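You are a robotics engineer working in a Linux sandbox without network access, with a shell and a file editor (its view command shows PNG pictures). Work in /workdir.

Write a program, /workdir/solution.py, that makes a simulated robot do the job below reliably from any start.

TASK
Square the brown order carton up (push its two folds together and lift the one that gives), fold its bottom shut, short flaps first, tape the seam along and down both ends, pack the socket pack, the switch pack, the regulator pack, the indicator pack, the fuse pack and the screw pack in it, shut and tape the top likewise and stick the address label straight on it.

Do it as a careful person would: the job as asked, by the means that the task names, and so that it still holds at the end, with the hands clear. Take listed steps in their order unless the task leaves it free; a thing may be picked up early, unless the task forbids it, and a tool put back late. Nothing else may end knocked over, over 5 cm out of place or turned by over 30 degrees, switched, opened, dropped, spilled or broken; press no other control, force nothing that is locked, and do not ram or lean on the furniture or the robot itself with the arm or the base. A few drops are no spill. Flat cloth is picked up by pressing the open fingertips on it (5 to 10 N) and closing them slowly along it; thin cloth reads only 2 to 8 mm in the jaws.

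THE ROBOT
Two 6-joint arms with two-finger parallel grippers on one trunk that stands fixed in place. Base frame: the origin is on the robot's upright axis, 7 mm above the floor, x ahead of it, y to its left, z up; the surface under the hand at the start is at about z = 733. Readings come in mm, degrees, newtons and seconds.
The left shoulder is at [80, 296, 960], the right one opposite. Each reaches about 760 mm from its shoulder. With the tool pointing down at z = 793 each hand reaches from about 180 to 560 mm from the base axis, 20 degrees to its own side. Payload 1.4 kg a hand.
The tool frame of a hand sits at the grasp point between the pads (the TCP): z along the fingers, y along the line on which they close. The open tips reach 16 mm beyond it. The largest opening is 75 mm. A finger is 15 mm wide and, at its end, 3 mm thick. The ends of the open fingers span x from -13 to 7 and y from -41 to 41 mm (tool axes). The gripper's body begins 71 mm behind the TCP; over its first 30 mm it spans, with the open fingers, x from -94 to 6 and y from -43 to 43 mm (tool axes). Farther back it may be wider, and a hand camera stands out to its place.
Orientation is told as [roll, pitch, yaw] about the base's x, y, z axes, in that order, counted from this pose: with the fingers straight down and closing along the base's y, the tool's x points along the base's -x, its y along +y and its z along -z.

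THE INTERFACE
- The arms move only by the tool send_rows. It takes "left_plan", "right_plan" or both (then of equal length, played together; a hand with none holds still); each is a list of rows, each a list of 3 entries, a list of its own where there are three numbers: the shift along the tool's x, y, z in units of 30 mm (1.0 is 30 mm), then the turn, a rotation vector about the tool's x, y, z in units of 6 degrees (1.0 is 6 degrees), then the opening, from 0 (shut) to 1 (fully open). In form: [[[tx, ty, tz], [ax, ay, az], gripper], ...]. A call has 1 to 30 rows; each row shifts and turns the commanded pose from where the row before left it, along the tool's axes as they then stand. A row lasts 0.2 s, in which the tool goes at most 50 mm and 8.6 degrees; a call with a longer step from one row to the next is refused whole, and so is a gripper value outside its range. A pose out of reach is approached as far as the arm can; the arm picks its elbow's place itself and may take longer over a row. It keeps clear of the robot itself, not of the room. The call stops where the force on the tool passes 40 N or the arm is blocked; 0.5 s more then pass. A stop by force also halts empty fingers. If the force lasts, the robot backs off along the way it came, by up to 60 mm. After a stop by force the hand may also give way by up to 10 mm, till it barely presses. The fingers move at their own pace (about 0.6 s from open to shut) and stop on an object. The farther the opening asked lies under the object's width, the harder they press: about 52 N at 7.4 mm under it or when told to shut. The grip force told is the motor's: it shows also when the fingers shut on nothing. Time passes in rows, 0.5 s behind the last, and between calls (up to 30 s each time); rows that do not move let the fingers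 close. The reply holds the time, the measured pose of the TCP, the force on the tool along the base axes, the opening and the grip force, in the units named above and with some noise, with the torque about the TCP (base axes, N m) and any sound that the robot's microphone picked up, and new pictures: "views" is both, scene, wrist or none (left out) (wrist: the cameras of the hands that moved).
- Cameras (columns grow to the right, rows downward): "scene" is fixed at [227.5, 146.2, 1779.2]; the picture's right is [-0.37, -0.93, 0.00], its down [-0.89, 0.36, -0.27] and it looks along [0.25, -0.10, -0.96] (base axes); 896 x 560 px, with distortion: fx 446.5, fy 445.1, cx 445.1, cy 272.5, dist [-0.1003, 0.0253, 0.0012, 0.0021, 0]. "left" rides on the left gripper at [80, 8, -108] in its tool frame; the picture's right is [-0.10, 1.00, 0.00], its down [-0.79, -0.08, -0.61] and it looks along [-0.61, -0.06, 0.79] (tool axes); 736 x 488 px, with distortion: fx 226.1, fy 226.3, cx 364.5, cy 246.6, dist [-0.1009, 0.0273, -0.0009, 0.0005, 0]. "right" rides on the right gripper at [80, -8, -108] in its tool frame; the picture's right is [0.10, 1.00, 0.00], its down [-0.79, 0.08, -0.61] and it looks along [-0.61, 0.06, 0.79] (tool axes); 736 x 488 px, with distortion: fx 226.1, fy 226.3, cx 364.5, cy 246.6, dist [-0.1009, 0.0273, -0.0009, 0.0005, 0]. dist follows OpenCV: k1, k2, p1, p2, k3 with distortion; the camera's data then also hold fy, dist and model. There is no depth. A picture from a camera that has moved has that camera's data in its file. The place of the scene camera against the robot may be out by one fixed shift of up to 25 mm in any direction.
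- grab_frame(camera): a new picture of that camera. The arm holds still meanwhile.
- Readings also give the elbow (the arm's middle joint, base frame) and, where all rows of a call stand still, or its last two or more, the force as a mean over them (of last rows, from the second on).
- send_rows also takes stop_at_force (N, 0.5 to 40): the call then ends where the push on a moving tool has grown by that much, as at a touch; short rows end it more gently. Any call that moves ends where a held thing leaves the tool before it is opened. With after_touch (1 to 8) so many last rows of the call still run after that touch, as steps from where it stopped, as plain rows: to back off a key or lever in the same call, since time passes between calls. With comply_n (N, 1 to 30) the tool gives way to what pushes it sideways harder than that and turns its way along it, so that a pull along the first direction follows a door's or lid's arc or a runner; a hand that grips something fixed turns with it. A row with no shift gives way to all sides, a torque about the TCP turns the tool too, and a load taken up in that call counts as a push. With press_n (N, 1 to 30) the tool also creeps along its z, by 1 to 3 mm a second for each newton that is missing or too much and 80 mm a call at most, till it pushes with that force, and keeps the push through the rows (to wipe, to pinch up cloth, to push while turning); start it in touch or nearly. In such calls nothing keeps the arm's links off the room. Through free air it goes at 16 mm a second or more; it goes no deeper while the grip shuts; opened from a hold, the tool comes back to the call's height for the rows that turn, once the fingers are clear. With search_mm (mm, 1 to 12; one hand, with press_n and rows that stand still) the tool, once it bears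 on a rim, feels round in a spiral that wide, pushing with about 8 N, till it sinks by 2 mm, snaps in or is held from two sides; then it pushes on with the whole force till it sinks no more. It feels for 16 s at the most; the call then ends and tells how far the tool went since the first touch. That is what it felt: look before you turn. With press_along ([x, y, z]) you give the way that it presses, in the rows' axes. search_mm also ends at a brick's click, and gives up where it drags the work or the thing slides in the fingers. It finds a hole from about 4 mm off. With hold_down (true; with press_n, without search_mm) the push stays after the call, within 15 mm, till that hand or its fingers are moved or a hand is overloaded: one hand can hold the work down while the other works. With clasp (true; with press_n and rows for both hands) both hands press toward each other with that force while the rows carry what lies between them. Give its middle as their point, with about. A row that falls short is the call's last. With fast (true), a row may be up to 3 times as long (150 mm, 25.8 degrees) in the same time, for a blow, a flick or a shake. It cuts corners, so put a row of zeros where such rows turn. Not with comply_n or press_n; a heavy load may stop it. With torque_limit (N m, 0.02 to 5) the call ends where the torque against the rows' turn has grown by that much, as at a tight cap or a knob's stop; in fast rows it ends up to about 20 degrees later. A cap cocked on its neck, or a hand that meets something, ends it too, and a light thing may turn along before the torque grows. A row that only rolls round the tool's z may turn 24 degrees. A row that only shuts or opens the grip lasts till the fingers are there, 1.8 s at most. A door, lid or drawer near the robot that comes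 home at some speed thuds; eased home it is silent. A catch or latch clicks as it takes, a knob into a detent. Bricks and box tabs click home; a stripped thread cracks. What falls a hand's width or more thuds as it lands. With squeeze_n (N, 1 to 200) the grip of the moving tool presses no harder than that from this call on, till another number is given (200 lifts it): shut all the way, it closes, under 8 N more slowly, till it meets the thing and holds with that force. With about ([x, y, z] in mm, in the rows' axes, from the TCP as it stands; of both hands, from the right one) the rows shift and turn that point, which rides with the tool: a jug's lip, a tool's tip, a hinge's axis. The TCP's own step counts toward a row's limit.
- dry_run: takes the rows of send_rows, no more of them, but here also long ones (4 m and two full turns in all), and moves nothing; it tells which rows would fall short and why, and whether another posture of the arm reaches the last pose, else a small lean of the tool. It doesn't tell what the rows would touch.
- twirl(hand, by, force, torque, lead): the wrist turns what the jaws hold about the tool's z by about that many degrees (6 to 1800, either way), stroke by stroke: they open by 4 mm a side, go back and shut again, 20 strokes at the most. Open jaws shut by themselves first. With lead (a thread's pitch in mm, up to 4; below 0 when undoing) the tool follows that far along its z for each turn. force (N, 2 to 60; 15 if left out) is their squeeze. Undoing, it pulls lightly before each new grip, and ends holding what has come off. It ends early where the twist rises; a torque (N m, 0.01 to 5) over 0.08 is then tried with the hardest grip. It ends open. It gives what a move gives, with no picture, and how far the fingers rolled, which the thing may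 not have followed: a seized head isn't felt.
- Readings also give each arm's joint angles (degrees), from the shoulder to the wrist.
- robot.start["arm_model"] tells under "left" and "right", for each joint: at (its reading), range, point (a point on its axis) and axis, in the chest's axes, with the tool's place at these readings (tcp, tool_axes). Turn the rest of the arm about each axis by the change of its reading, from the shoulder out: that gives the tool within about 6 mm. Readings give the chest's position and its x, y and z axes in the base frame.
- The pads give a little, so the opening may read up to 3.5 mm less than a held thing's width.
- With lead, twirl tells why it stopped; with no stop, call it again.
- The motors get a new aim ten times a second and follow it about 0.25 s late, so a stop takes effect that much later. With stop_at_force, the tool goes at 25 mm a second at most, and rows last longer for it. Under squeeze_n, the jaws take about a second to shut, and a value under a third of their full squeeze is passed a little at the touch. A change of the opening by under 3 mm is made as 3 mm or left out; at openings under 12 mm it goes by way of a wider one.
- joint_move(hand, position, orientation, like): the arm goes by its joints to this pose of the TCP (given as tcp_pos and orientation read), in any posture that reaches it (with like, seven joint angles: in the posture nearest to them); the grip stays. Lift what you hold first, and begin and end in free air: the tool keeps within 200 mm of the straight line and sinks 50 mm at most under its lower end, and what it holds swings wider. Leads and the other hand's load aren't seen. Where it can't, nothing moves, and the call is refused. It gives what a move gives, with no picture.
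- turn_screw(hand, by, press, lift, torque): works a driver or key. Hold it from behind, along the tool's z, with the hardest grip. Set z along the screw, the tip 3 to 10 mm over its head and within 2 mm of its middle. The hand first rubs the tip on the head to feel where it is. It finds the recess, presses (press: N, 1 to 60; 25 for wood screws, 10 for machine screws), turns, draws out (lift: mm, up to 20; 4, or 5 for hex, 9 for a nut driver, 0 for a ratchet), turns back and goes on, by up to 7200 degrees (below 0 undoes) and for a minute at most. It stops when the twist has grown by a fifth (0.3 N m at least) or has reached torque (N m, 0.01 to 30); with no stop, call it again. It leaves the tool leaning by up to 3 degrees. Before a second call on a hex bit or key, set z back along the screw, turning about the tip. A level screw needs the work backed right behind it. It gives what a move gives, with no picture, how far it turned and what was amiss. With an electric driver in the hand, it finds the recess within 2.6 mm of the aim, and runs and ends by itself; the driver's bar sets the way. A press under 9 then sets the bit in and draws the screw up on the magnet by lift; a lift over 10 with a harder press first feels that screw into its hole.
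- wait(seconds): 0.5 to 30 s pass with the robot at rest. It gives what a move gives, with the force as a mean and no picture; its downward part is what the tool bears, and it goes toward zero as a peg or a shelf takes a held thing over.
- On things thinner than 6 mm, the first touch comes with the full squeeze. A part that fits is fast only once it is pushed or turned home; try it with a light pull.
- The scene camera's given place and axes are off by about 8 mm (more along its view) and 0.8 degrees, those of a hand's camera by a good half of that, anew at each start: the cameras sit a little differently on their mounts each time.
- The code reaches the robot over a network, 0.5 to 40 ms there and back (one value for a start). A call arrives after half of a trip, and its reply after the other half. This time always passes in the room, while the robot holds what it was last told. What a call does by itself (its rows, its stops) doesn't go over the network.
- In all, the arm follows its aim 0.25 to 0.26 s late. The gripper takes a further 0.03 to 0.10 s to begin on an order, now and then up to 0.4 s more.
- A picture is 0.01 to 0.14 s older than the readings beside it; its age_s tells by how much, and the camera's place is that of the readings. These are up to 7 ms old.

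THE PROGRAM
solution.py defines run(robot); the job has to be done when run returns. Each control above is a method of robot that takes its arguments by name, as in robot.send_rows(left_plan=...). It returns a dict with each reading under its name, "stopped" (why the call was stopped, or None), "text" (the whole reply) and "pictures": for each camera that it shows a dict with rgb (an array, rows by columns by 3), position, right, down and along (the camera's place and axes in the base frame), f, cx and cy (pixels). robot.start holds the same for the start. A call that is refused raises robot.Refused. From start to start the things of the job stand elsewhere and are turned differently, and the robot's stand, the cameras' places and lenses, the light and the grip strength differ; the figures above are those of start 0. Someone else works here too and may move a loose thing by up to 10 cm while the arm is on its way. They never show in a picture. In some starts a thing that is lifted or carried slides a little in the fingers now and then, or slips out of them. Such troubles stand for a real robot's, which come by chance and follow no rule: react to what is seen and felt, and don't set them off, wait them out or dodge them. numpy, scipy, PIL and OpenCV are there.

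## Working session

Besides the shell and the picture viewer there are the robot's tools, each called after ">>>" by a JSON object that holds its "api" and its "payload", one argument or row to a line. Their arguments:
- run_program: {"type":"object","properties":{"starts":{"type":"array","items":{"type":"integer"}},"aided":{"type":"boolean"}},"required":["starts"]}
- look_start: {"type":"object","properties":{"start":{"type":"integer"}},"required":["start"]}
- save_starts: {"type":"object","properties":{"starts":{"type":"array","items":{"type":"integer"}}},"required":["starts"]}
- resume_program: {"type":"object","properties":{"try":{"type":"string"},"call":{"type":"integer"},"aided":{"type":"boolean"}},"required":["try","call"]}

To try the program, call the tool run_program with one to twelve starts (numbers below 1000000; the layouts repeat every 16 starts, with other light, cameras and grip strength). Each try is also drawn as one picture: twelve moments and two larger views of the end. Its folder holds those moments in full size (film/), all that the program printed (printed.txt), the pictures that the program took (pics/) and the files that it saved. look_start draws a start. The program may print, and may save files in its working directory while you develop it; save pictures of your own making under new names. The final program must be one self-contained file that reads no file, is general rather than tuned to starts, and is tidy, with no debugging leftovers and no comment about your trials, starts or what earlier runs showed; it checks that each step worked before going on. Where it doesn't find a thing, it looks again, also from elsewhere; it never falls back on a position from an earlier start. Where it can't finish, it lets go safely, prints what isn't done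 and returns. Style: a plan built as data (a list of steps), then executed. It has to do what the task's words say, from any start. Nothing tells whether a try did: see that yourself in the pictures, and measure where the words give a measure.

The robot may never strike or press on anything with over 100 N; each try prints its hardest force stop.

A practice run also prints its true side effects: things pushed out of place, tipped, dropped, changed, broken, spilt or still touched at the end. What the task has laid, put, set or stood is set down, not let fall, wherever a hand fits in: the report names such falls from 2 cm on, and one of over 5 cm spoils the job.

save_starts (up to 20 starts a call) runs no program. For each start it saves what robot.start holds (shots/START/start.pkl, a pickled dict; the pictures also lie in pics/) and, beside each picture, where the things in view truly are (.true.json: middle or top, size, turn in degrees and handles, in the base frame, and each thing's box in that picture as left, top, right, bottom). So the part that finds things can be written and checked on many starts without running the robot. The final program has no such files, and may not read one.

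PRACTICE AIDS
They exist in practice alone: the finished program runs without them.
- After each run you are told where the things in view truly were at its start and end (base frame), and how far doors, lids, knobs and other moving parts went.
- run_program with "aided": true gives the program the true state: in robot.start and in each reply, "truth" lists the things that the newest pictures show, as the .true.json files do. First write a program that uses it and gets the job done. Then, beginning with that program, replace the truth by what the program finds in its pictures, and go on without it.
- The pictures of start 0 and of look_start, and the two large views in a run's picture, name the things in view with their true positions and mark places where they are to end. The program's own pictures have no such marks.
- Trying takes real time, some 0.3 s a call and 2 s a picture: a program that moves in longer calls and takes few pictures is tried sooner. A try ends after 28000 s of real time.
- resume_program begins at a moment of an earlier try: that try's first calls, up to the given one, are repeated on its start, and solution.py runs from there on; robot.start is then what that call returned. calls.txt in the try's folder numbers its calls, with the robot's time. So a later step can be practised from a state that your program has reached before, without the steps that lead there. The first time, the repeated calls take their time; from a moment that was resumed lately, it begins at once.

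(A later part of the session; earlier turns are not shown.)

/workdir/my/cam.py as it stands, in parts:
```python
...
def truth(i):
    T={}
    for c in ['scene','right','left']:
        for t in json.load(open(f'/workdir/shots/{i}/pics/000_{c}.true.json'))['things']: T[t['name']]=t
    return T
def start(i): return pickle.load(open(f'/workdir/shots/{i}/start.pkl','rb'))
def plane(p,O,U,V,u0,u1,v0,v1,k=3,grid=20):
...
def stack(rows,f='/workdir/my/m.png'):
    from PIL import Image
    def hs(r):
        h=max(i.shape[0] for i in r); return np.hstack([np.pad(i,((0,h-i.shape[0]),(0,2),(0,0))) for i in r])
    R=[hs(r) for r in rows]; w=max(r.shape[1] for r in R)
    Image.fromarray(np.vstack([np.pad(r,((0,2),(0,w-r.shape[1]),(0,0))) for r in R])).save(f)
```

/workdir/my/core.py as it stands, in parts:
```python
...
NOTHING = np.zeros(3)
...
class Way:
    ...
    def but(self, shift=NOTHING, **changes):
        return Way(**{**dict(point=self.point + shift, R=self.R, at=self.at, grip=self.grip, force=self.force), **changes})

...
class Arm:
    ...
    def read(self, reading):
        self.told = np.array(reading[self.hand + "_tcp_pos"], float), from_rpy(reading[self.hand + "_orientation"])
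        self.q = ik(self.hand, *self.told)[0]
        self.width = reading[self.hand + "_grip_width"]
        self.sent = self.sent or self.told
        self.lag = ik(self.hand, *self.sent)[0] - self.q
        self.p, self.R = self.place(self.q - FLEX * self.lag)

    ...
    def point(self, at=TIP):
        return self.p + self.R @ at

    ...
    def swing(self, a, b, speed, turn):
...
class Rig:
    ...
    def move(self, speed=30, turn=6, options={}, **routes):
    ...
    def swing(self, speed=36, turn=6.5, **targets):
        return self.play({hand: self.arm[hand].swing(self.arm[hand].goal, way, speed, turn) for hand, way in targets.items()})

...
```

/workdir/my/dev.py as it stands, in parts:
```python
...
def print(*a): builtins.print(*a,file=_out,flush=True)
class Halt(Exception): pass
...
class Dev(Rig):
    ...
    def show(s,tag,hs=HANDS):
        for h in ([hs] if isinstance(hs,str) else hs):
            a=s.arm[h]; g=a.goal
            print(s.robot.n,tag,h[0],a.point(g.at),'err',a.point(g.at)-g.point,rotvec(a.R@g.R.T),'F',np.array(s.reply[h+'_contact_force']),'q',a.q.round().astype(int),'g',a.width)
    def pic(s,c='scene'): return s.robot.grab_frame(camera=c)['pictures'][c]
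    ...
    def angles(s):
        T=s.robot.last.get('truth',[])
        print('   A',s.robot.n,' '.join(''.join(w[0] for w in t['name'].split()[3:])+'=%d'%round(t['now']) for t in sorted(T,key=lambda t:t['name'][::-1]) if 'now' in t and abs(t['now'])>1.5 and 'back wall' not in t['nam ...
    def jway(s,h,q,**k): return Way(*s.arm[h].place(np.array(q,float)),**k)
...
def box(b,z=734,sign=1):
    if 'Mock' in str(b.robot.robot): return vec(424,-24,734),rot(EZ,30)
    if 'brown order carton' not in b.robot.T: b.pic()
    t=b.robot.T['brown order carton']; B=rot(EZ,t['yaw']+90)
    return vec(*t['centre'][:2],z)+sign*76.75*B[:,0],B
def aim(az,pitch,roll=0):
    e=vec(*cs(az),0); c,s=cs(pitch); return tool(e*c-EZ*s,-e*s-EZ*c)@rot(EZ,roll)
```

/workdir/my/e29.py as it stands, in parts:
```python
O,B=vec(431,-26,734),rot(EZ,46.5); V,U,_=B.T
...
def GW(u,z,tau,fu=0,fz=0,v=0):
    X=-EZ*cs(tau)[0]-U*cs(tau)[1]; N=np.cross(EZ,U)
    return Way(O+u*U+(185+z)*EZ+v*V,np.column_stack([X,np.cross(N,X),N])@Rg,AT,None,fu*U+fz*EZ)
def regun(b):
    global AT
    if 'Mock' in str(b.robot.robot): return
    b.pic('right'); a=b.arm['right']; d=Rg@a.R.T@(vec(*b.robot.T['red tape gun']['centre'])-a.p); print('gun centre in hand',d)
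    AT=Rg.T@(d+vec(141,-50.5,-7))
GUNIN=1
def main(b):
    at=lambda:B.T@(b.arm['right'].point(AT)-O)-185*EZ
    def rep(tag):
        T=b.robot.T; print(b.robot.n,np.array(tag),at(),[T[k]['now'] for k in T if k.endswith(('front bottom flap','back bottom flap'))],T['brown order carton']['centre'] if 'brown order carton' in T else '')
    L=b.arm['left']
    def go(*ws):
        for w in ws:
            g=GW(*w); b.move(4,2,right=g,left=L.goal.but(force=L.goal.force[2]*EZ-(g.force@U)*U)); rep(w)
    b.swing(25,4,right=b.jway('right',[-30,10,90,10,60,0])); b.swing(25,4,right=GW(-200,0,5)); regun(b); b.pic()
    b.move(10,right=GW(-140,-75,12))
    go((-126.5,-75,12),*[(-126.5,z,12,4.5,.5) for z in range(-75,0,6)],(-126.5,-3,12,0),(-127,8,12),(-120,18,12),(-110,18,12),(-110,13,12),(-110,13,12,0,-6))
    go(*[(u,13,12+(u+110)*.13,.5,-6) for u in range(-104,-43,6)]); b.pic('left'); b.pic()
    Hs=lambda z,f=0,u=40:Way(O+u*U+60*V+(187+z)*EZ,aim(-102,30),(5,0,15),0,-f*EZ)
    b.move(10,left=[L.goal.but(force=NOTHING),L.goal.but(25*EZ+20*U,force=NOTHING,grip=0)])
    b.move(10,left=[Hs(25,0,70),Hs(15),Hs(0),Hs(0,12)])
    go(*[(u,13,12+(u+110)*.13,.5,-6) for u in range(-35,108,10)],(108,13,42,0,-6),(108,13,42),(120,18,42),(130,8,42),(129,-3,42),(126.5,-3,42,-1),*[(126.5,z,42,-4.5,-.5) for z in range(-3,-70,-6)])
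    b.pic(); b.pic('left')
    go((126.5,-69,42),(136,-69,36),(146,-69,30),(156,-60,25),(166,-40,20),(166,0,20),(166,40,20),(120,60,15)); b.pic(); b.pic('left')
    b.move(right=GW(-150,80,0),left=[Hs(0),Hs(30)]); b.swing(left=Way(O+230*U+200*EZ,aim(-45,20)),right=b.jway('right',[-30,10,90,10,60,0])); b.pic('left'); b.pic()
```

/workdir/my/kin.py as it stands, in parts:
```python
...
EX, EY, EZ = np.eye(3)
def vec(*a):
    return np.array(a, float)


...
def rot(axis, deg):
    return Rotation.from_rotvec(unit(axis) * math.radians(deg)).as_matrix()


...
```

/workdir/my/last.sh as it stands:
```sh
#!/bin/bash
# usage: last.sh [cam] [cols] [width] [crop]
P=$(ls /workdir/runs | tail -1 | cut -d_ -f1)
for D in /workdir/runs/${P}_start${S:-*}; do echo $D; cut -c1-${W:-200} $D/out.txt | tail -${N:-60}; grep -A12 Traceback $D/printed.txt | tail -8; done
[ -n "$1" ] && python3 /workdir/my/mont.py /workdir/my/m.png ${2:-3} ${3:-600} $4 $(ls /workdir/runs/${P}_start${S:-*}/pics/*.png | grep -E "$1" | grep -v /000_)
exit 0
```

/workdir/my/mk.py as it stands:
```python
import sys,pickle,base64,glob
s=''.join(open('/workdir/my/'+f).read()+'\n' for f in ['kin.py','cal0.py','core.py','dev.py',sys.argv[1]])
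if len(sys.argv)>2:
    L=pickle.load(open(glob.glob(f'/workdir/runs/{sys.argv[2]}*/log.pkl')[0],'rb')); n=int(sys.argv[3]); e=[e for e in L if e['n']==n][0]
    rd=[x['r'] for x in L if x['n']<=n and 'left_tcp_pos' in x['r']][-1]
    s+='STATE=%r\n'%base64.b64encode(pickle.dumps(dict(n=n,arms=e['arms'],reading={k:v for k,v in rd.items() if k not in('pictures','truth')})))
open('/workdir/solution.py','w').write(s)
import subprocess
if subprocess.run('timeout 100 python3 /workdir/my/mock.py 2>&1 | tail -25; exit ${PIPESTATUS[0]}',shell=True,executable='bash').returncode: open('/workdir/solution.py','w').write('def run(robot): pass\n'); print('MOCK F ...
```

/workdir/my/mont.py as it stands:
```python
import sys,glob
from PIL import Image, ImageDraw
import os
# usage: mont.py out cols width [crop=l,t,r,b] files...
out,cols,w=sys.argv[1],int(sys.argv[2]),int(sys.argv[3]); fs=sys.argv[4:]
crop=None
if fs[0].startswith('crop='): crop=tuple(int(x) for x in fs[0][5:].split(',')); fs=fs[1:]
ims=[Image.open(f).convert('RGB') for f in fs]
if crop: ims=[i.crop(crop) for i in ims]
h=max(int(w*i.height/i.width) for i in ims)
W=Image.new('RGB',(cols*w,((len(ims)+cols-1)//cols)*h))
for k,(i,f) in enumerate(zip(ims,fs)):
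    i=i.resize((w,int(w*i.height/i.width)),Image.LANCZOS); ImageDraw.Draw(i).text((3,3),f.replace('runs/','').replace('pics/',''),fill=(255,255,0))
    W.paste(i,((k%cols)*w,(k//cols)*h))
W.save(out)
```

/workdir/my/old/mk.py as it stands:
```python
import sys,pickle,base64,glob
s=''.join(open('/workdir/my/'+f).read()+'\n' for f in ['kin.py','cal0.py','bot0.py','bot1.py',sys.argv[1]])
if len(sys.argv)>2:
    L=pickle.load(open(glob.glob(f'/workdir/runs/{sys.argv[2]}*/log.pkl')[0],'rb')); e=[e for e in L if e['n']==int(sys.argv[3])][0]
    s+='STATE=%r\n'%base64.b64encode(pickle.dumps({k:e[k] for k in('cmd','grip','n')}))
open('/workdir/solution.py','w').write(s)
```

```bash
cd /workdir/my; N=150 W=110 ./last.sh 'scene|left' 3 600
```

```text
/workdir/runs/054_start10
gun centre in hand [62.9 16.2  5.9]
150 [-126.5  -75.    12. ] [   1.2 -126.8  -74.7] [90.5, 90.5] [375.0, -80.0, 863.0]
151 [-126.5  -75.    12.     4.5    0.5] [   2.2 -123.1  -72.6] [90.5, 90.4] [374.0, -79.0, 864.0]
152 [-126.5  -69.    12.     4.5    0.5] [  -1.7 -120.4  -69.3] [90.5, 90.4] [376.0, -78.0, 864.0]
153 [-126.5  -63.    12.     4.5    0.5] [  -3.1 -120.   -65.6] [90.5, 90.4] [376.0, -77.0, 864.0]
154 [-126.5  -57.    12.     4.5    0.5] [  -3.  -119.2  -60.1] [90.5, 90.4] [376.0, -77.0, 864.0]
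155 [-126.5  -51.    12.     4.5    0.5] [  -3.1 -119.4  -53.8] [90.5, 90.4] [375.0, -77.0, 864.0]
  >> 156 ['heard: rip']
156 [-126.5  -45.    12.     4.5    0.5] [  -2.2 -118.7  -50.5] [90.5, 90.4] [375.0, -76.0, 865.0]
157 [-126.5  -39.    12.     4.5    0.5] [  -2.4 -118.4  -44.1] [90.5, 90.4] [375.0, -76.0, 865.0]
158 [-126.5  -33.    12.     4.5    0.5] [  -2.6 -118.1  -38.3] [90.5, 90.4] [375.0, -76.0, 865.0]
159 [-126.5  -27.    12.     4.5    0.5] [  -3.1 -118.1  -32.6] [90.5, 90.4] [375.0, -76.0, 865.0]
  >> 160 ['heard: rip']
160 [-126.5  -21.    12.     4.5    0.5] [  -3.7 -117.7  -26.5] [90.5, 90.4] [375.0, -76.0, 865.0]
161 [-126.5  -15.    12.     4.5    0.5] [  -3.6 -117.5  -20.4] [90.5, 90.4] [375.0, -76.0, 865.0]
162 [-126.5   -9.    12.     4.5    0.5] [  -4.4 -117.1  -15.4] [90.5, 90.4] [374.0, -76.0, 865.0]
163 [-126.5   -3.    12.     4.5    0.5] [  -4.8 -116.5   -9.5] [90.5, 90.4] [374.0, -76.0, 866.0]
164 [-126.5   -3.    12.     0. ] [  -5.5 -123.3   -6.8] [90.5, 90.4] [377.0, -77.0, 863.0]
165 [-127    8   12] [   0.6 -126.9   11.6] [90.5, 90.4] [377.0, -77.0, 863.0]
166 [-120   18   12] [  -0.8 -120.    16.2] [90.5, 90.4] [377.0, -77.0, 863.0]
167 [-110   18   12] [   1.7 -109.8   21.8] [90.5, 90.4] [377.0, -77.0, 863.0]
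168 [-110   13   12] [   0.4 -108.3   14.1] [90.5, 90.5] [377.0, -77.0, 863.0]
169 [-110   13   12    0   -6] [ -24.  -119.9   -9.4] [90.5, 90.5] [377.0, -77.0, 863.0]
170 [-104.    13.    12.8    0.5   -6. ] [ -35.2 -120.1  -22.7] [90.5, 90.5] [377.0, -77.0, 863.0]
171 [-98.   13.   13.6   0.5  -6. ] [ -35.7 -120.3  -26.3] [90.5, 90.5] [377.0, -77.0, 863.0]
172 [-92.   13.   14.3   0.5  -6. ] [ -39.  -119.4  -26.1] [90.5, 90.5] [375.0, -77.0, 864.0]
173 [-86.   13.   15.1   0.5  -6. ] [ -40.9 -117.5  -24.8] [90.5, 90.5] [373.0, -76.0, 864.0]
174 [-80.   13.   15.9   0.5  -6. ] [ -44.  -111.3  -26.9] [90.5, 90.5] [363.0, -74.0, 864.0]
175 [-74.   13.   16.7   0.5  -6. ] [ -44.4 -110.2  -25.2] [90.5, 90.5] [362.0, -74.0, 864.0]
176 [-68.   13.   17.5   0.5  -6. ] [ -46.  -108.3  -23.3] [90.5, 90.5] [361.0, -73.0, 865.0]
177 [-62.   13.   18.2   0.5  -6. ] [ -47.2 -106.4  -20.9] [90.5, 90.5] [359.0, -72.0, 866.0]
178 [-56.   13.   19.    0.5  -6. ] [ -48.7 -104.3  -19.5] [90.5, 90.5] [357.0, -71.0, 866.0]
179 [-50.   13.   19.8   0.5  -6. ] [ -49.2 -103.   -16.9] [90.5, 90.5] [355.0, -70.0, 867.0]
180 [-44.   13.   20.6   0.5  -6. ] [ -49.1 -100.7  -14.2] [90.5, 90.5] [354.0, -69.0, 868.0]
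185 [-35.   13.   21.8   0.5  -6. ] [-50.4 -26.5 -38.1] [53.6, 57.3] [378.0, 60.0, 863.0]
186 [-25.   13.   23.1   0.5  -6. ] [-53.8 -25.9 -37.6] [53.6, 57.3] [378.0, 60.0, 863.0]
187 [-15.   13.   24.4   0.5  -6. ] [-58.  -24.7 -37.3] [53.6, 57.3] [378.0, 60.0, 863.0]
188 [-5.  13.  25.6  0.5 -6. ] [-62.3 -21.9 -35.6] [53.6, 57.3] [378.0, 60.0, 863.0]
189 [ 5.  13.  27.   0.5 -6. ] [-66.  -18.6 -32.6] [53.6, 57.3] [378.0, 60.0, 863.0]
190 [15.  13.  28.2  0.5 -6. ] [-68.8 -15.6 -30.7] [53.6, 57.3] [378.0, 60.0, 863.0]
191 [25.  13.  29.6  0.5 -6. ] [-72.1 -13.4 -29.3] [53.6, 57.3] [378.0, 60.0, 863.0]
192 [35.  13.  30.9  0.5 -6. ] [-73.5 -12.6 -26.9] [53.6, 57.3] [378.0, 60.0, 863.0]
193 [45.  13.  32.2  0.5 -6. ] [-76.2  -9.9 -23.9] [53.6, 57.3] [378.0, 60.0, 863.0]
194 [55.  13.  33.5  0.5 -6. ] [-76.9  -2.6 -21. ] [54.2, 57.9] [379.0, 62.0, 863.0]
  >> 195 ['heard: snap']
195 [65.  13.  34.8  0.5 -6. ] [-59.   46.1 -31. ] [54.3, 57.8] [381.0, 62.0, 863.0]
196 [75.  13.  36.   0.5 -6. ] [-27.3  92.6 -34.4] [54.3, 57.8] [381.0, 62.0, 863.0]
197 [85.  13.  37.4  0.5 -6. ] [-24.7 103.6 -33.9] [54.3, 57.8] [381.0, 62.0, 863.0]
198 [95.  13.  38.7  0.5 -6. ] [-21.9 115.6 -32. ] [54.3, 57.8] [381.0, 62.0, 863.0]
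199 [105.   13.   40.    0.5  -6. ] [-19.4 125.2 -32. ] [54.3, 57.8] [381.0, 62.0, 863.0]
200 [108  13  42   0  -6] [-17.6 124.5 -27.4] [54.3, 57.9] [381.0, 62.0, 863.0]
201 [108  13  42] [  0.4 109.2   3.5] [54.3, 57.9] [381.0, 62.0, 863.0]
202 [120  18  42] [  1.4 119.8  18.9] [54.3, 57.9] [381.0, 62.0, 863.0]
203 [130   8  42] [  0.8 129.9  11.1] [54.3, 57.9] [381.0, 62.0, 863.0]
204 [129  -3  42] [  0.6 129.2   1.6] [54.3, 57.9] [381.0, 62.0, 863.0]
205 [126.5  -3.   42.   -1. ] [ -0.6 119.1   0.8] [54.3, 57.9] [380.0, 62.0, 863.0]
206 [126.5  -3.   42.   -4.5  -0.5] [-22.6  78.1   6.8] [54.3, 58.2] [378.0, 62.0, 863.0]
207 [126.5  -9.   42.   -4.5  -0.5] [-25.2  77.2   4. ] [54.3, 58.2] [378.0, 62.0, 863.0]
208 [126.5 -15.   42.   -4.5  -0.5] [-27.   75.9  -3.3] [54.3, 58.2] [378.0, 62.0, 863.0]
209 [126.5 -21.   42.   -4.5  -0.5] [-26.7  76.   -8.8] [54.3, 58.2] [378.0, 62.0, 863.0]
210 [126.5 -27.   42.   -4.5  -0.5] [-27.7  75.6 -15.5] [54.3, 58.2] [378.0, 62.0, 863.0]
211 [126.5 -33.   42.   -4.5  -0.5] [-27.5  75.8 -21.4] [54.3, 58.2] [378.0, 62.0, 863.0]
212 [126.5 -39.   42.   -4.5  -0.5] [-27.8  75.6 -27.2] [54.3, 58.2] [378.0, 62.0, 863.0]
213 [126.5 -45.   42.   -4.5  -0.5] [-27.8  76.  -32.4] [54.3, 58.2] [378.0, 62.0, 863.0]
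214 [126.5 -51.   42.   -4.5  -0.5] [-28.6  76.1 -39. ] [54.3, 58.2] [378.0, 62.0, 863.0]
215 [126.5 -57.   42.   -4.5  -0.5] [-28.1  76.8 -44.9] [54.2, 58.3] [378.0, 62.0, 863.0]
216 [126.5 -63.   42.   -4.5  -0.5] [-28.1  77.1 -50.9] [54.2, 58.3] [378.0, 62.0, 863.0]
217 [126.5 -69.   42.   -4.5  -0.5] [-26.8  77.1 -58. ] [54.2, 58.3] [378.0, 62.0, 863.0]
220 [126.5 -69.   42. ] [ -2.7 122.  -69.9] [54.3, 58.3] [379.0, 62.0, 863.0]
221 [136 -69  36] [  1.5 135.3 -67.5] [54.3, 58.3] [379.0, 62.0, 863.0]
222 [146 -69  30] [  1.8 144.9 -67. ] [54.2, 58.3] [379.0, 62.0, 863.0]
223 [156 -60  25] [  0.2 155.  -58.9] [54.2, 58.3] [379.0, 62.0, 863.0]
224 [166 -40  20] [  0.4 166.  -39.7] [54.2, 58.3] [379.0, 62.0, 863.0]
225 [166   0  20] [  2.4 166.1   0.8] [54.2, 58.3] [379.0, 62.0, 863.0]
226 [166  40  20] [  3.7 166.9  41.9] [54.2, 58.4] [379.0, 62.0, 863.0]
227 [120  60  15] [  3.7 120.7  60.7] [54.2, 58.4] [379.0, 62.0, 863.0]
```

```bash
cd /workdir/my; python3 - <<'E'
s=open('e29.py').read()
s=s[:s.index('def main')]+'''def main(b):
    at=lambda:B.T@(b.arm['right'].point(AT)-O)-185*EZ
    def rep(tag):
        T=b.robot.T; print(b.robot.n,np.array(tag[:3]).round().astype(int),at(),[T[k]['now'] for k in T if k.endswith(('front bottom flap','back bottom flap'))],T['brown order carton']['centre'] if 'brown order carton' in T else '')
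    L=b.arm['left']; mock='Mock' in str(b.robot.robot)
    def go(*ws):
        for w in ws: b.move(5,2,right=GW(*w)); rep(w)
    def roll(ws):
        v=0
        for u,z,t,fu,fz in ws:
            a=at()
            if not mock:
                v=float(np.clip(v-.5*a[0],-10,10))
                if abs(fu)>abs(fz): u=float(np.clip(a[1],u-8,u+8))
                else: z=float(np.clip(a[2],z-10,z+10))
            go((u,z,t,fu,fz,v))
            if not mock and np.abs(at()-(0,u,z)).max()>25: raise Halt()
    H=lambda u,z,g,f:Way(O+u*U+(187+z)*EZ,aim(46.5-90,37),(5,0,15),g,-f*EZ)
    b.move(8,left=[H(60,2,.65,6),H(20,2,.65,6),H(20,0,.65,14)])
    b.swing(25,4,right=b.jway('right',[-30,10,90,10,60,0])); b.swing(25,4,right=GW(-200,0,5)); regun(b); b.pic()
    b.move(10,right=GW(-140,-45,12))
    go((-126.5,-45,12,1)); roll([(-126.5,z,12,4.5,0) for z in (-45,-35,-25,-15,-10)]); go((-126.5,-10,12,0),(-129,8,12),(-118,19,12),(-96,18,12),(-96,13,12,0,-1))
    roll([(u,13,12+(u+96)*.05,0,-5) for u in range(-96,-20,6)]); b.pic('left'); b.pic()
    Hs=lambda z,f=0,u=40:Way(O+u*U+60*V+(187+z)*EZ,aim(-102,30),(5,0,15),0,-f*EZ)
    b.move(10,left=[L.goal.but(force=NOTHING),L.goal.but(25*EZ+50*U,force=NOTHING,grip=0)])
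    b.move(10,left=[Hs(25,0,70),Hs(15),Hs(0),Hs(0,12)])
    roll([(u,13,16+(u+20)*.21,0,-5) for u in range(-15,100,6)]); go((100,13,42),(118,20,42),(132,8,42),(132,-14,42),(126.5,-14,42,-1)); roll([(126.5,z,42,-4.5,0) for z in range(-14,-60,-6)])
    b.pic(); b.pic('left')
    go((126.5,-56,42),(129,-56,36),(134,-56,30),(140,-56,25),(150,-56,20),(166,-40,20),(166,0,20),(166,40,20),(120,60,15)); b.pic(); b.pic('left')
    b.move(right=GW(-150,80,0),left=[Hs(0),Hs(30)]); b.move(left=Way(O+180*U+60*V+230*EZ,aim(-60,20))); b.swing(left=Way(O+190*U+210*EZ,aim(-45,40)),right=b.jway('right',[-30,10,90,10,60,0])); b.pic('left'); b.pic()
'''
open('e29.py','w').write(s)
E
python3 mk.py e29.py 050 143
```

```text
  mock call 54 body 51 hands 0
  mock call 55 body 51 hands 0
  mock call 56 body 51 hands 7
```

>>> {"api": "resume_program", "payload": {
  "try": "050_start10",
  "call": 143,
  "aided": true
}}

```text
start 10: the program ran to its end; ended at 277 s after 7 calls; force stops 0; side effects: do carton back bottom is still touched; do carton front bottom is still touched; picture: runs/055_start10/film.png
truly, at the start (base frame, mm): brown order carton middle [489.0, 69.0, 736.0], turned -88.0 degrees; socket pack middle [602.0, 272.0, 756.0], turned 158.0 degrees; brown order carton inside top [442.0, 67.0, 813.0], turned -88.0 degrees; switch pack middle [410.0, 289.0, 756.0], turned -162.0 degrees; regulator pack middle [705.0, 265.0, 755.0], turned -99.0 degrees; indicator pack middle [496.0, 355.0, 748.0], turned 168.0 degrees; fuse pack middle [696.0, 123.0, 750.0], turned -18.0 degrees; screw pack middle [704.0, 338.0, 749.0], turned 59.0 degrees; address label middle [525.0, -463.0, 810.0], turned -125.0 degrees; brown order carton back bottom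 flap middle [404.0, -84.0, 745.0], turned to 0.0 degrees (shut 90.0, open 0.0); brown order carton front bottom flap middle [397.0, 65.0, 736.0], turned to 0.0 degrees (shut 90.0, open 0.0); brown order carton right bottom flap middle [409.0, -119.0, 739.0], turned to -0.0 degrees (shut 90.0, open 0.0); brown order carton left bottom flap middle [400.0, 101.0, 743.0], turned to 0.0 degrees (shut 90.0, open 0.0); brown order carton back wall middle [495.0, -81.0, 745.0], turned to 178.0 degrees (shut 90.0, open 0.0); brown order carton left wall middle [487.0, 104.0, 743.0], turned to 2.0 degrees (shut 90.0, open 0.0); brown order carton back top flap middle [586.0, -77.0, 745.0], turned to 0.0 degrees (shut 90.0, open 0.0)
truly, at the end (base frame, mm): brown order carton middle [367.0, -72.0, 863.0], turned -43.0 degrees; socket pack middle [602.0, 272.0, 756.0], turned 158.0 degrees; switch pack middle [410.0, 289.0, 756.0], turned -162.0 degrees; regulator pack middle [705.0, 265.0, 755.0], turned -99.0 degrees; indicator pack middle [496.0, 355.0, 748.0], turned 168.0 degrees; fuse pack middle [696.0, 123.0, 750.0], turned -18.0 degrees; screw pack middle [704.0, 338.0, 749.0], turned 59.0 degrees; address label middle [525.0, -463.0, 810.0], turned -125.0 degrees; brown order carton front bottom flap middle [392.0, -46.0, 928.0], turned to 73.0 degrees (shut 90.0, open 0.0); brown order carton back bottom flap middle [452.0, 8.0, 928.0], turned to 73.3 degrees (shut 90.0, open 0.0); brown order carton right bottom flap middle [477.0, -68.0, 909.0], turned to 96.0 degrees (shut 90.0, open 0.0); brown order carton left bottom flap middle [367.0, 31.0, 907.0], turned to 98.9 degrees (shut 90.0, open 0.0); brown order carton back wall middle [477.0, 35.0, 863.0],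 turned to 92.6 degrees (shut 90.0, open 0.0); brown order carton left wall middle [341.0, 58.0, 863.0], turned to 87.4 degrees (shut 90.0, open 0.0); brown order carton right wall middle [504.0, -95.0, 863.0], turned to 87.4 degrees (shut 90.0, open 0.0); brown order carton front top flap middle [367.0, -72.0, 772.0], turned to 0.6 degrees (shut 90.0, open 0.0)
truly, parts that move: brown order carton back bottom flap turns from 90 (shut) to 0 (open) degrees: 0 at the start, 0 to 90.5 on the way, 73.3 at the end; brown order carton front bottom flap turns from 90 (shut) to 0 (open) degrees: 0 at the start, 0 to 90.5 on the way, 73 at the end; brown order carton right bottom flap turns from 90 (shut) to 0 (open) degrees: -0 at the start, -0 to 96 on the way, 96 at the end; brown order carton left bottom flap turns from 90 (shut) to 0 (open) degrees: 0 at the start, 0 to 98.9 on the way, 98.9 at the end; brown order carton back wall turns from 90 (shut) to 0 (open) degrees: 178 at the start, 92.6 to 178 on the way, 92.6 at the end; brown order carton left wall turns from 90 (shut) to 0 (open) degrees: 2 at the start, 2 to 87.4 on the way, 87.4 at the end; brown order carton back top flap turns from 90 (shut) to 0 (open) degrees: 0 at the start, 0 to 0 on the way, 0 at the end; brown order carton right wall turns from 90 (shut) to 0 (open) degrees: 87.4 at the start, 87.4 to 87.4 on the way, 87.4 at the end
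```

```bash
cd /workdir/my; N=150 W=90 ./last.sh 'scene|left' 3 600
```

```text
/workdir/runs/055_start10
gun centre in hand [59.4 16.7  6.3]
  >> 150 ['heard: thud', 'stopped in row 9 (right hand): the held thing left the tool; the
HALT
```

```bash
cd /workdir; tail -3 runs/055_start10/out.txt; ls runs/055_start10/film; python3 my/mont.py my/m.png 2 800 runs/055_start10/pics/*scene.png $(ls runs/055_start10/film/*.png | tail -1)
```

```text
gun centre in hand [59.4 16.7  6.3]
  >> 150 ['heard: thud', 'stopped in row 9 (right hand): the held thing left the tool; the commanded pose is now the measured one']
HALT
00_258s.png
01_258s.png
02_274s.png
03_274s.png
04_274s.png
05_274s.png
06_274s.png
07_274s.png
08_274s.png
09_274s.png
10_277s.png
11_277s.png
```

View /workdir/my/m.png

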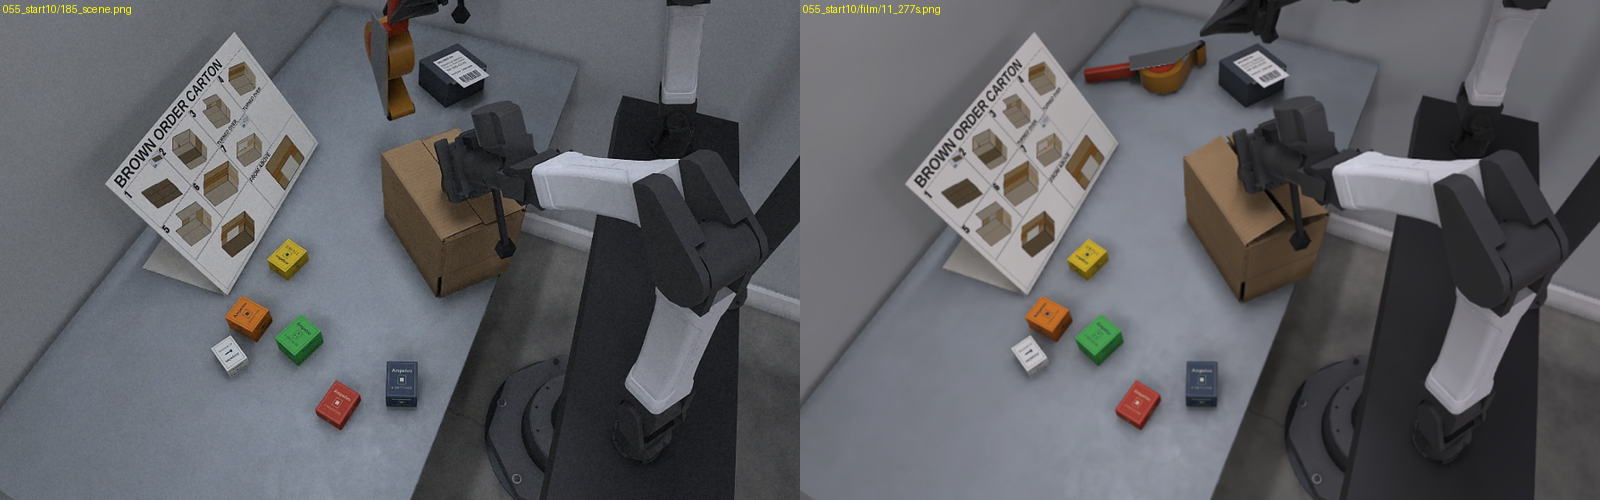

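```bash
cd /workdir/my; python3 - <<'E'
s=open('e29.py').read()
s=s.replace("    b.move(8,left=[H(60,2,.65,6),H(20,2,.65,6),H(20,0,.65,14)])\n","""    b.pic(); b.angles(); b.move(8,left=[H(65,0,.65,8),H(65,22,.8,4),H(65,35,1,0),H(65,85,1,0)]); b.angles()
    for w in((85,1,0),(35,1,0),(22,.8,4),(10,.7,8),(0,.65,14)): b.move(8,left=H(20,*w)); b.angles(); b.show('h','left')
    if not mock: O[:]=box(b)[0]+(vec(431,-26,0)-vec(375,-80,0)-76.75*V); print(O)
""")
open('e29.py','w').write(s)
E
python3 mk.py e29.py 050 143
```

```text
  mock call 59 body 51 hands 0
  mock call 60 body 51 hands 0
  mock call 61 body 51 hands 7
```

>>> {"api": "resume_program", "payload": {
  "try": "050_start10",
  "call": 143,
  "aided": true
}}

```text
start 10: the program ran to its end; ended at 354 s after 74 calls; force stops 0; side effects: do carton back bottom is still touched; do gun is still touched; picture: runs/056_start10/film.png
truly, at the start (base frame, mm): brown order carton middle [489.0, 69.0, 736.0], turned -88.0 degrees; socket pack middle [602.0, 272.0, 756.0], turned 158.0 degrees; brown order carton inside top [442.0, 67.0, 813.0], turned -88.0 degrees; switch pack middle [410.0, 289.0, 756.0], turned -162.0 degrees; regulator pack middle [705.0, 265.0, 755.0], turned -99.0 degrees; indicator pack middle [496.0, 355.0, 748.0], turned 168.0 degrees; fuse pack middle [696.0, 123.0, 750.0], turned -18.0 degrees; screw pack middle [704.0, 338.0, 749.0], turned 59.0 degrees; address label middle [525.0, -463.0, 810.0], turned -125.0 degrees; brown order carton back bottom flap middle [404.0, -84.0, 745.0], turned to 0.0 degrees (shut 90.0, open 0.0); brown order carton front bottom flap middle [397.0, 65.0, 736.0], turned to 0.0 degrees (shut 90.0, open 0.0); brown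 order carton right bottom flap middle [409.0, -119.0, 739.0], turned to -0.0 degrees (shut 90.0, open 0.0); brown order carton left bottom flap middle [400.0, 101.0, 743.0], turned to 0.0 degrees (shut 90.0, open 0.0); brown order carton back wall middle [495.0, -81.0, 745.0], turned to 178.0 degrees (shut 90.0, open 0.0); brown order carton left wall middle [487.0, 104.0, 743.0], turned to 2.0 degrees (shut 90.0, open 0.0); brown order carton back top flap middle [586.0, -77.0, 745.0], turned to 0.0 degrees (shut 90.0, open 0.0)
truly, at the end (base frame, mm): brown order carton middle [378.0, -80.0, 863.0], turned -43.0 degrees; socket pack middle [602.0, 272.0, 756.0], turned 158.0 degrees; switch pack middle [410.0, 289.0, 756.0], turned -162.0 degrees; regulator pack middle [705.0, 265.0, 755.0], turned -99.0 degrees; indicator pack middle [496.0, 355.0, 748.0], turned 168.0 degrees; fuse pack middle [696.0, 123.0, 750.0], turned -18.0 degrees; screw pack middle [704.0, 338.0, 749.0], turned 59.0 degrees; address label middle [525.0, -463.0, 810.0], turned -125.0 degrees; brown order carton back bottom flap middle [462.0, 0.0, 916.0], turned to 90.4 degrees (shut 90.0, open 0.0); brown order carton left bottom flap middle [378.0, 23.0, 907.0], turned to 98.9 degrees (shut 90.0, open 0.0); brown order carton back wall middle [488.0, 28.0, 863.0], turned to 92.6 degrees (shut 90.0, open 0.0); red tape gun middle [290.0, 89.0, 1028.0], turned -39.0 degrees; brown order carton left wall middle [351.0, 50.0, 863.0], turned to 87.4 degrees (shut 90.0, open 0.0); brown order carton front bottom flap middle [404.0, -52.0, 916.0], turned to 90.5 degrees (shut 90.0, open 0.0); brown order carton right bottom flap middle [488.0, -76.0, 909.0], turned to 96.0 degrees (shut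 90.0, open 0.0); brown order carton back top flap middle [487.0, 26.0, 772.0], turned to 2.4 degrees (shut 90.0, open 0.0)
truly, parts that move: brown order carton back bottom flap turns from 90 (shut) to 0 (open) degrees: 0 at the start, 0 to 90.5 on the way, 90.4 at the end; brown order carton front bottom flap turns from 90 (shut) to 0 (open) degrees: 0 at the start, 0 to 90.5 on the way, 90.5 at the end; brown order carton right bottom flap turns from 90 (shut) to 0 (open) degrees: -0 at the start, -0 to 96 on the way, 96 at the end; brown order carton left bottom flap turns from 90 (shut) to 0 (open) degrees: 0 at the start, 0 to 98.9 on the way, 98.9 at the end; brown order carton back wall turns from 90 (shut) to 0 (open) degrees: 178 at the start, 92.6 to 178 on the way, 92.6 at the end; brown order carton left wall turns from 90 (shut) to 0 (open) degrees: 2 at the start, 2 to 87.4 on the way, 87.4 at the end; brown order carton back top flap turns from 90 (shut) to 0 (open) degrees: 0 at the start, 0 to 2.4 on the way, 2.4 at the end; brown order carton right wall turns from 90 (shut) to 0 (open) degrees: 87.4 at the start, 87.4 to 87.4 on the way, 87.4 at the end
```

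```bash
cd /workdir/my; N=150 W=130 ./last.sh 'scene|left' 3 600
```

```text
/workdir/runs/056_start10
   A 144 lw=87 bbf=90 lbf=99 rbf=96 fbf=90 [([375.0, -80.0, 863.0], -43.0, 90)]
   A 145 lw=87 bbf=53 lbf=99 rbf=96 fbf=53 [([375.0, -80.0, 863.0], -43.0, 90)]
   A 146 lw=87 bbf=53 lbf=99 rbf=96 fbf=53 [([375.0, -80.0, 863.0], -43.0, 90)]
146 h l [ 416.6  -12.2 1003.5] err [ 0.1  0.  -2.5] [0.1 0.2 0.4] F [-2.8  0.6 -1.8] q [ 41   6 104  16  89   0] g 75.0
   A 147 lw=87 bbf=53 lbf=99 rbf=96 fbf=53 [([375.0, -80.0, 863.0], -43.0, 90)]
147 h l [416.7 -13.2 956.6] err [ 0.2 -1.   0.6] [0.  0.1 0.4] F [-0.1  0.2  1.3] q [ 41   8 112   5  89   0] g 75.0
   A 148 lw=87 bbf=68 lbf=99 rbf=96 fbf=68 [([375.0, -80.0, 863.0], -43.0, 90)]
148 h l [415.7 -13.2 940.9] err [-0.8 -0.9 -2.1] [0.1 0.1 0.3] F [ 0.7 -0.7  5.3] q [ 41   9 115   2  89   0] g 60.1
   A 149 lw=87 bbf=86 lbf=99 rbf=96 fbf=86 [([375.0, -80.0, 863.0], -43.0, 90)]
149 h l [413.4 -10.7 926. ] err [-3.1  1.5 -5. ] [0.7 0.8 0.2] F [-0.5  0.3  7.1] q [ 41  10 117   1  89   0] g 52.1
   A 150 lw=87 bbf=90 lbf=99 rbf=96 fbf=90 [([375.0, -80.0, 863.0], -43.0, 90)]
150 h l [414.7 -14.5 922.1] err [-1.8 -2.3  1.1] [-0.3  0.2  0.3] F [ 0.1  0.5 15.2] q [ 42  11 118  -2  89   0] g 49.3
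[430.5 -25.5 734. ]
gun centre in hand [58.9 15.6  5.9]
157 [-126  -45   12] [   0.2 -121.8  -46.6] [90.5, 90.5] [375.0, -80.0, 863.0]
  >> 158 ['heard: rip']
158 [-122  -45   12] [   0.7 -123.6  -45.2] [90.5, 90.5] [375.0, -80.0, 863.0]
159 [-124  -35   12] [  -1.8 -124.4  -40.6] [90.5, 90.5] [375.0, -80.0, 863.0]
  >> 160 ['heard: rip']
160 [-124  -25   12] [  -5.2 -124.1  -31. ] [90.5, 90.5] [375.0, -80.0, 863.0]
161 [-124  -15   12] [  -3.4 -123.8  -21.2] [90.5, 90.5] [375.0, -80.0, 863.0]
  >> 162 ['heard: rip']
162 [-124  -10   12] [  -0.6 -123.9  -13.8] [90.5, 90.5] [375.0, -80.0, 863.0]
163 [-126  -10   12] [  -3.6 -127.3  -14.5] [90.5, 90.5] [375.0, -80.0, 863.0]
164 [-129    8   12] [   2.2 -130.3    7.7] [90.5, 90.5] [375.0, -80.0, 863.0]
165 [-118   19   12] [   0.6 -116.8   17.6] [90.5, 90.5] [375.0, -80.0, 863.0]
166 [-96  18  12] [  1.1 -95.7  19.2] [90.5, 90.5] [375.0, -80.0, 863.0]
167 [-96  13  12] [ -1.2 -94.3  11.5] [90.5, 90.5] [375.0, -80.0, 863.0]
  >> 168 ['heard: rip']
168 [-96  12  12] [  1.6 -96.8  13.1] [90.5, 90.5] [375.0, -80.0, 863.0]
169 [-90  13  12] [  1.2 -94.5  13.2] [90.5, 90.5] [375.0, -80.0, 863.0]
170 [-84  13  13] [  0.7 -91.2  13.2] [90.5, 90.5] [375.0, -80.0, 863.0]
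  >> 171 ['heard: rip']
171 [-78  13  13] [  0.2 -84.3  13. ] [90.5, 90.5] [375.0, -80.0, 863.0]
172 [-72  13  13] [ -0.  -78.9  12.9] [90.5, 90.5] [375.0, -80.0, 863.0]
173 [-66  13  14] [  0.1 -72.9  13.2] [90.5, 90.5] [375.0, -80.0, 863.0]
  >> 174 ['heard: rip']
174 [-60  13  14] [ -1.7 -66.4  12.9] [90.5, 90.5] [375.0, -80.0, 863.0]
175 [-54  13  14] [ -1.7 -60.9  12.9] [90.5, 90.5] [375.0, -80.0, 863.0]
176 [-48  13  14] [ -1.1 -55.7  13.1] [90.5, 90.5] [375.0, -80.0, 863.0]
  >> 177 ['heard: rip']
177 [-42  13  15] [  0.9 -49.8  13.3] [90.5, 90.5] [375.0, -80.0, 863.0]
178 [-36  13  15] [  0.4 -43.4  13.2] [90.5, 90.5] [375.0, -80.0, 863.0]
179 [-30  13  15] [ -0.3 -37.   13.4] [90.5, 90.5] [375.0, -80.0, 863.0]
  >> 180 ['heard: rip']
180 [-24  13  16] [  0.7 -31.1  13.4] [90.5, 90.5] [375.0, -80.0, 863.0]
185 [-15  13  17] [ -1.4 -20.3  13.2] [90.5, 90.4] [375.0, -80.0, 863.0]
  >> 186 ['heard: rip']
186 [-9 13 18] [ -1.3 -13.2  13.1] [90.5, 90.4] [375.0, -80.0, 863.0]
187 [-3 13 20] [-1.6 -7.6 13.3] [90.5, 90.4] [375.0, -80.0, 863.0]
188 [ 3 13 21] [-1.6  1.4 13.2] [90.5, 90.4] [375.0, -80.0, 863.0]
  >> 189 ['heard: rip']
189 [ 9 13 22] [-3.1  8.7 12.9] [90.5, 90.4] [375.0, -80.0, 863.0]
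190 [15 13 23] [ 0.1 11.1 13.3] [90.5, 90.4] [375.0, -80.0, 863.0]
191 [21 13 25] [ 0.9 15.9 13.3] [90.5, 90.4] [375.0, -80.0, 863.0]
192 [27 13 26] [ 1.  22.  13.2] [90.5, 90.4] [375.0, -80.0, 863.0]
  >> 193 ['heard: rip']
193 [33 13 27] [ 0.2 26.5 13.2] [90.5, 90.4] [375.0, -80.0, 863.0]
194 [39 13 28] [-0.  33.2 13.3] [90.5, 90.4] [375.0, -80.0, 863.0]
195 [45 13 30] [-1.7 37.6 12.9] [90.5, 90.4] [375.0, -80.0, 863.0]
  >> 196 ['heard: rip']
196 [51 13 31] [-0.7 42.2 12.9] [90.5, 90.4] [375.0, -80.0, 863.0]
197 [57 13 32] [-1.2 48.8 12.9] [90.5, 90.4] [375.0, -80.0, 863.0]
198 [63 13 33] [ 0.3 56.2 12.7] [90.5, 90.4] [375.0, -80.0, 863.0]
  >> 199 ['heard: rip']
199 [69 13 35] [ 1.6 64.5 12.8] [90.5, 90.4] [375.0, -80.0, 863.0]
200 [75 13 36] [ 0.5 71.5 12.9] [90.5, 90.4] [375.0, -80.0, 863.0]
201 [81 13 37] [ 0.4 75.5 12.9] [90.5, 90.4] [375.0, -80.0, 863.0]
  >> 202 ['heard: rip']
202 [87 13 38] [-0.7 82.  13. ] [90.5, 90.4] [375.0, -80.0, 863.0]
203 [93 13 40] [ 0.1 84.9 12.9] [90.5, 90.4] [375.0, -80.0, 863.0]
204 [99 13 41] [-0.1 91.7 12.8] [90.5, 90.4] [375.0, -80.0, 863.0]
205 [100  13  42] [-0.9 98.2 14.5] [90.5, 90.4] [375.0, -80.0, 863.0]
206 [118  20  42] [ -5.6 109.6  19.8] [90.5, 90.4] [375.0, -80.0, 863.0]
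207 [132   8  42] [  1.1 130.4  11.4] [90.5, 90.4] [375.0, -80.0, 863.0]
208 [132 -14  42] [  1.5 132.2 -11. ] [90.5, 90.4] [375.0, -80.0, 863.0]
209 [126 -14  42] [  0.3 124.1 -15.2] [90.5, 90.4] [375.0, -80.0, 863.0]
  >> 210 ['heard: rip']
210 [124 -14  42] [  2.  122.6 -11.6] [90.5, 90.4] [376.0, -82.0, 863.0]
211 [123 -20  42] [  2.4 122.4 -15.6] [90.5, 90.4] [376.0, -82.0, 863.0]
  >> 212 ['heard: rip']
212 [122 -26  42] [  2.  122.7 -18.5] [90.5, 90.4] [376.0, -82.0, 863.0]
213 [123 -32  42] [  1.9 123.  -22.6] [90.5, 90.4] [376.0, -82.0, 863.0]
  >> 214 ['heard: snap']
214 [123 -38  42] [  2.  122.8 -27.4] [90.5, 90.4] [376.0, -82.0, 863.0]
215 [123 -44  42] [  4.6 122.7 -26.8] [90.5, 90.4] [378.0, -80.0, 863.0]
216 [123 -50  42] [  5.9 122.2 -25.3] [90.5, 90.4] [378.0, -80.0, 863.0]
217 [122 -56  42] [  6.9 122.3 -24.7] [90.5, 90.4] [378.0, -80.0, 863.0]
HALT
```

```bash
cd /workdir/my; python3 - <<'E'
from cam import *
from kin import *
rows=[]
for i in range(16):
    T=truth(i); l=T.get('address label'); g=T.get('red tape gun'); c=T['brown order carton']
    print(i,'label',l and (l['centre'],l['yaw'],l['size']),'gun',g and (g['centre'],g['yaw']),'carton',c['centre'],c['yaw'])
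    p=start(i)['pictures']['scene']
    if l: R=rot(EZ,l['yaw']); rows.append(plane(p,vec(*l['centre']),R[:,0],R[:,1],-110,110,-130,130,1,200))
stack([rows[:8],rows[8:]])
E
```

```text
0 label ([388.0, -503.0, 808.0], -93.0, [76.0, 114.0, 0.0]) gun None carton [371.0, 14.0, 735.0] -99.0
1 label ([605.0, -518.0, 818.0], -98.0, [76.0, 114.0, 0.0]) gun None carton [482.0, 87.0, 745.0] -107.0
2 label ([439.0, -387.0, 825.0], -97.0, [76.0, 114.0, 0.0]) gun ([386.0, -230.0, 779.0], -7.0) carton [424.0, 123.0, 752.0] -97.0
3 label ([388.0, -479.0, 815.0], -94.0, [76.0, 114.0, 0.0]) gun None carton [412.0, 3.0, 742.0] -114.0Traceback (most recent call last):
  File "<stdin>", line 5, in <module>
KeyError: 'brown order carton'
```

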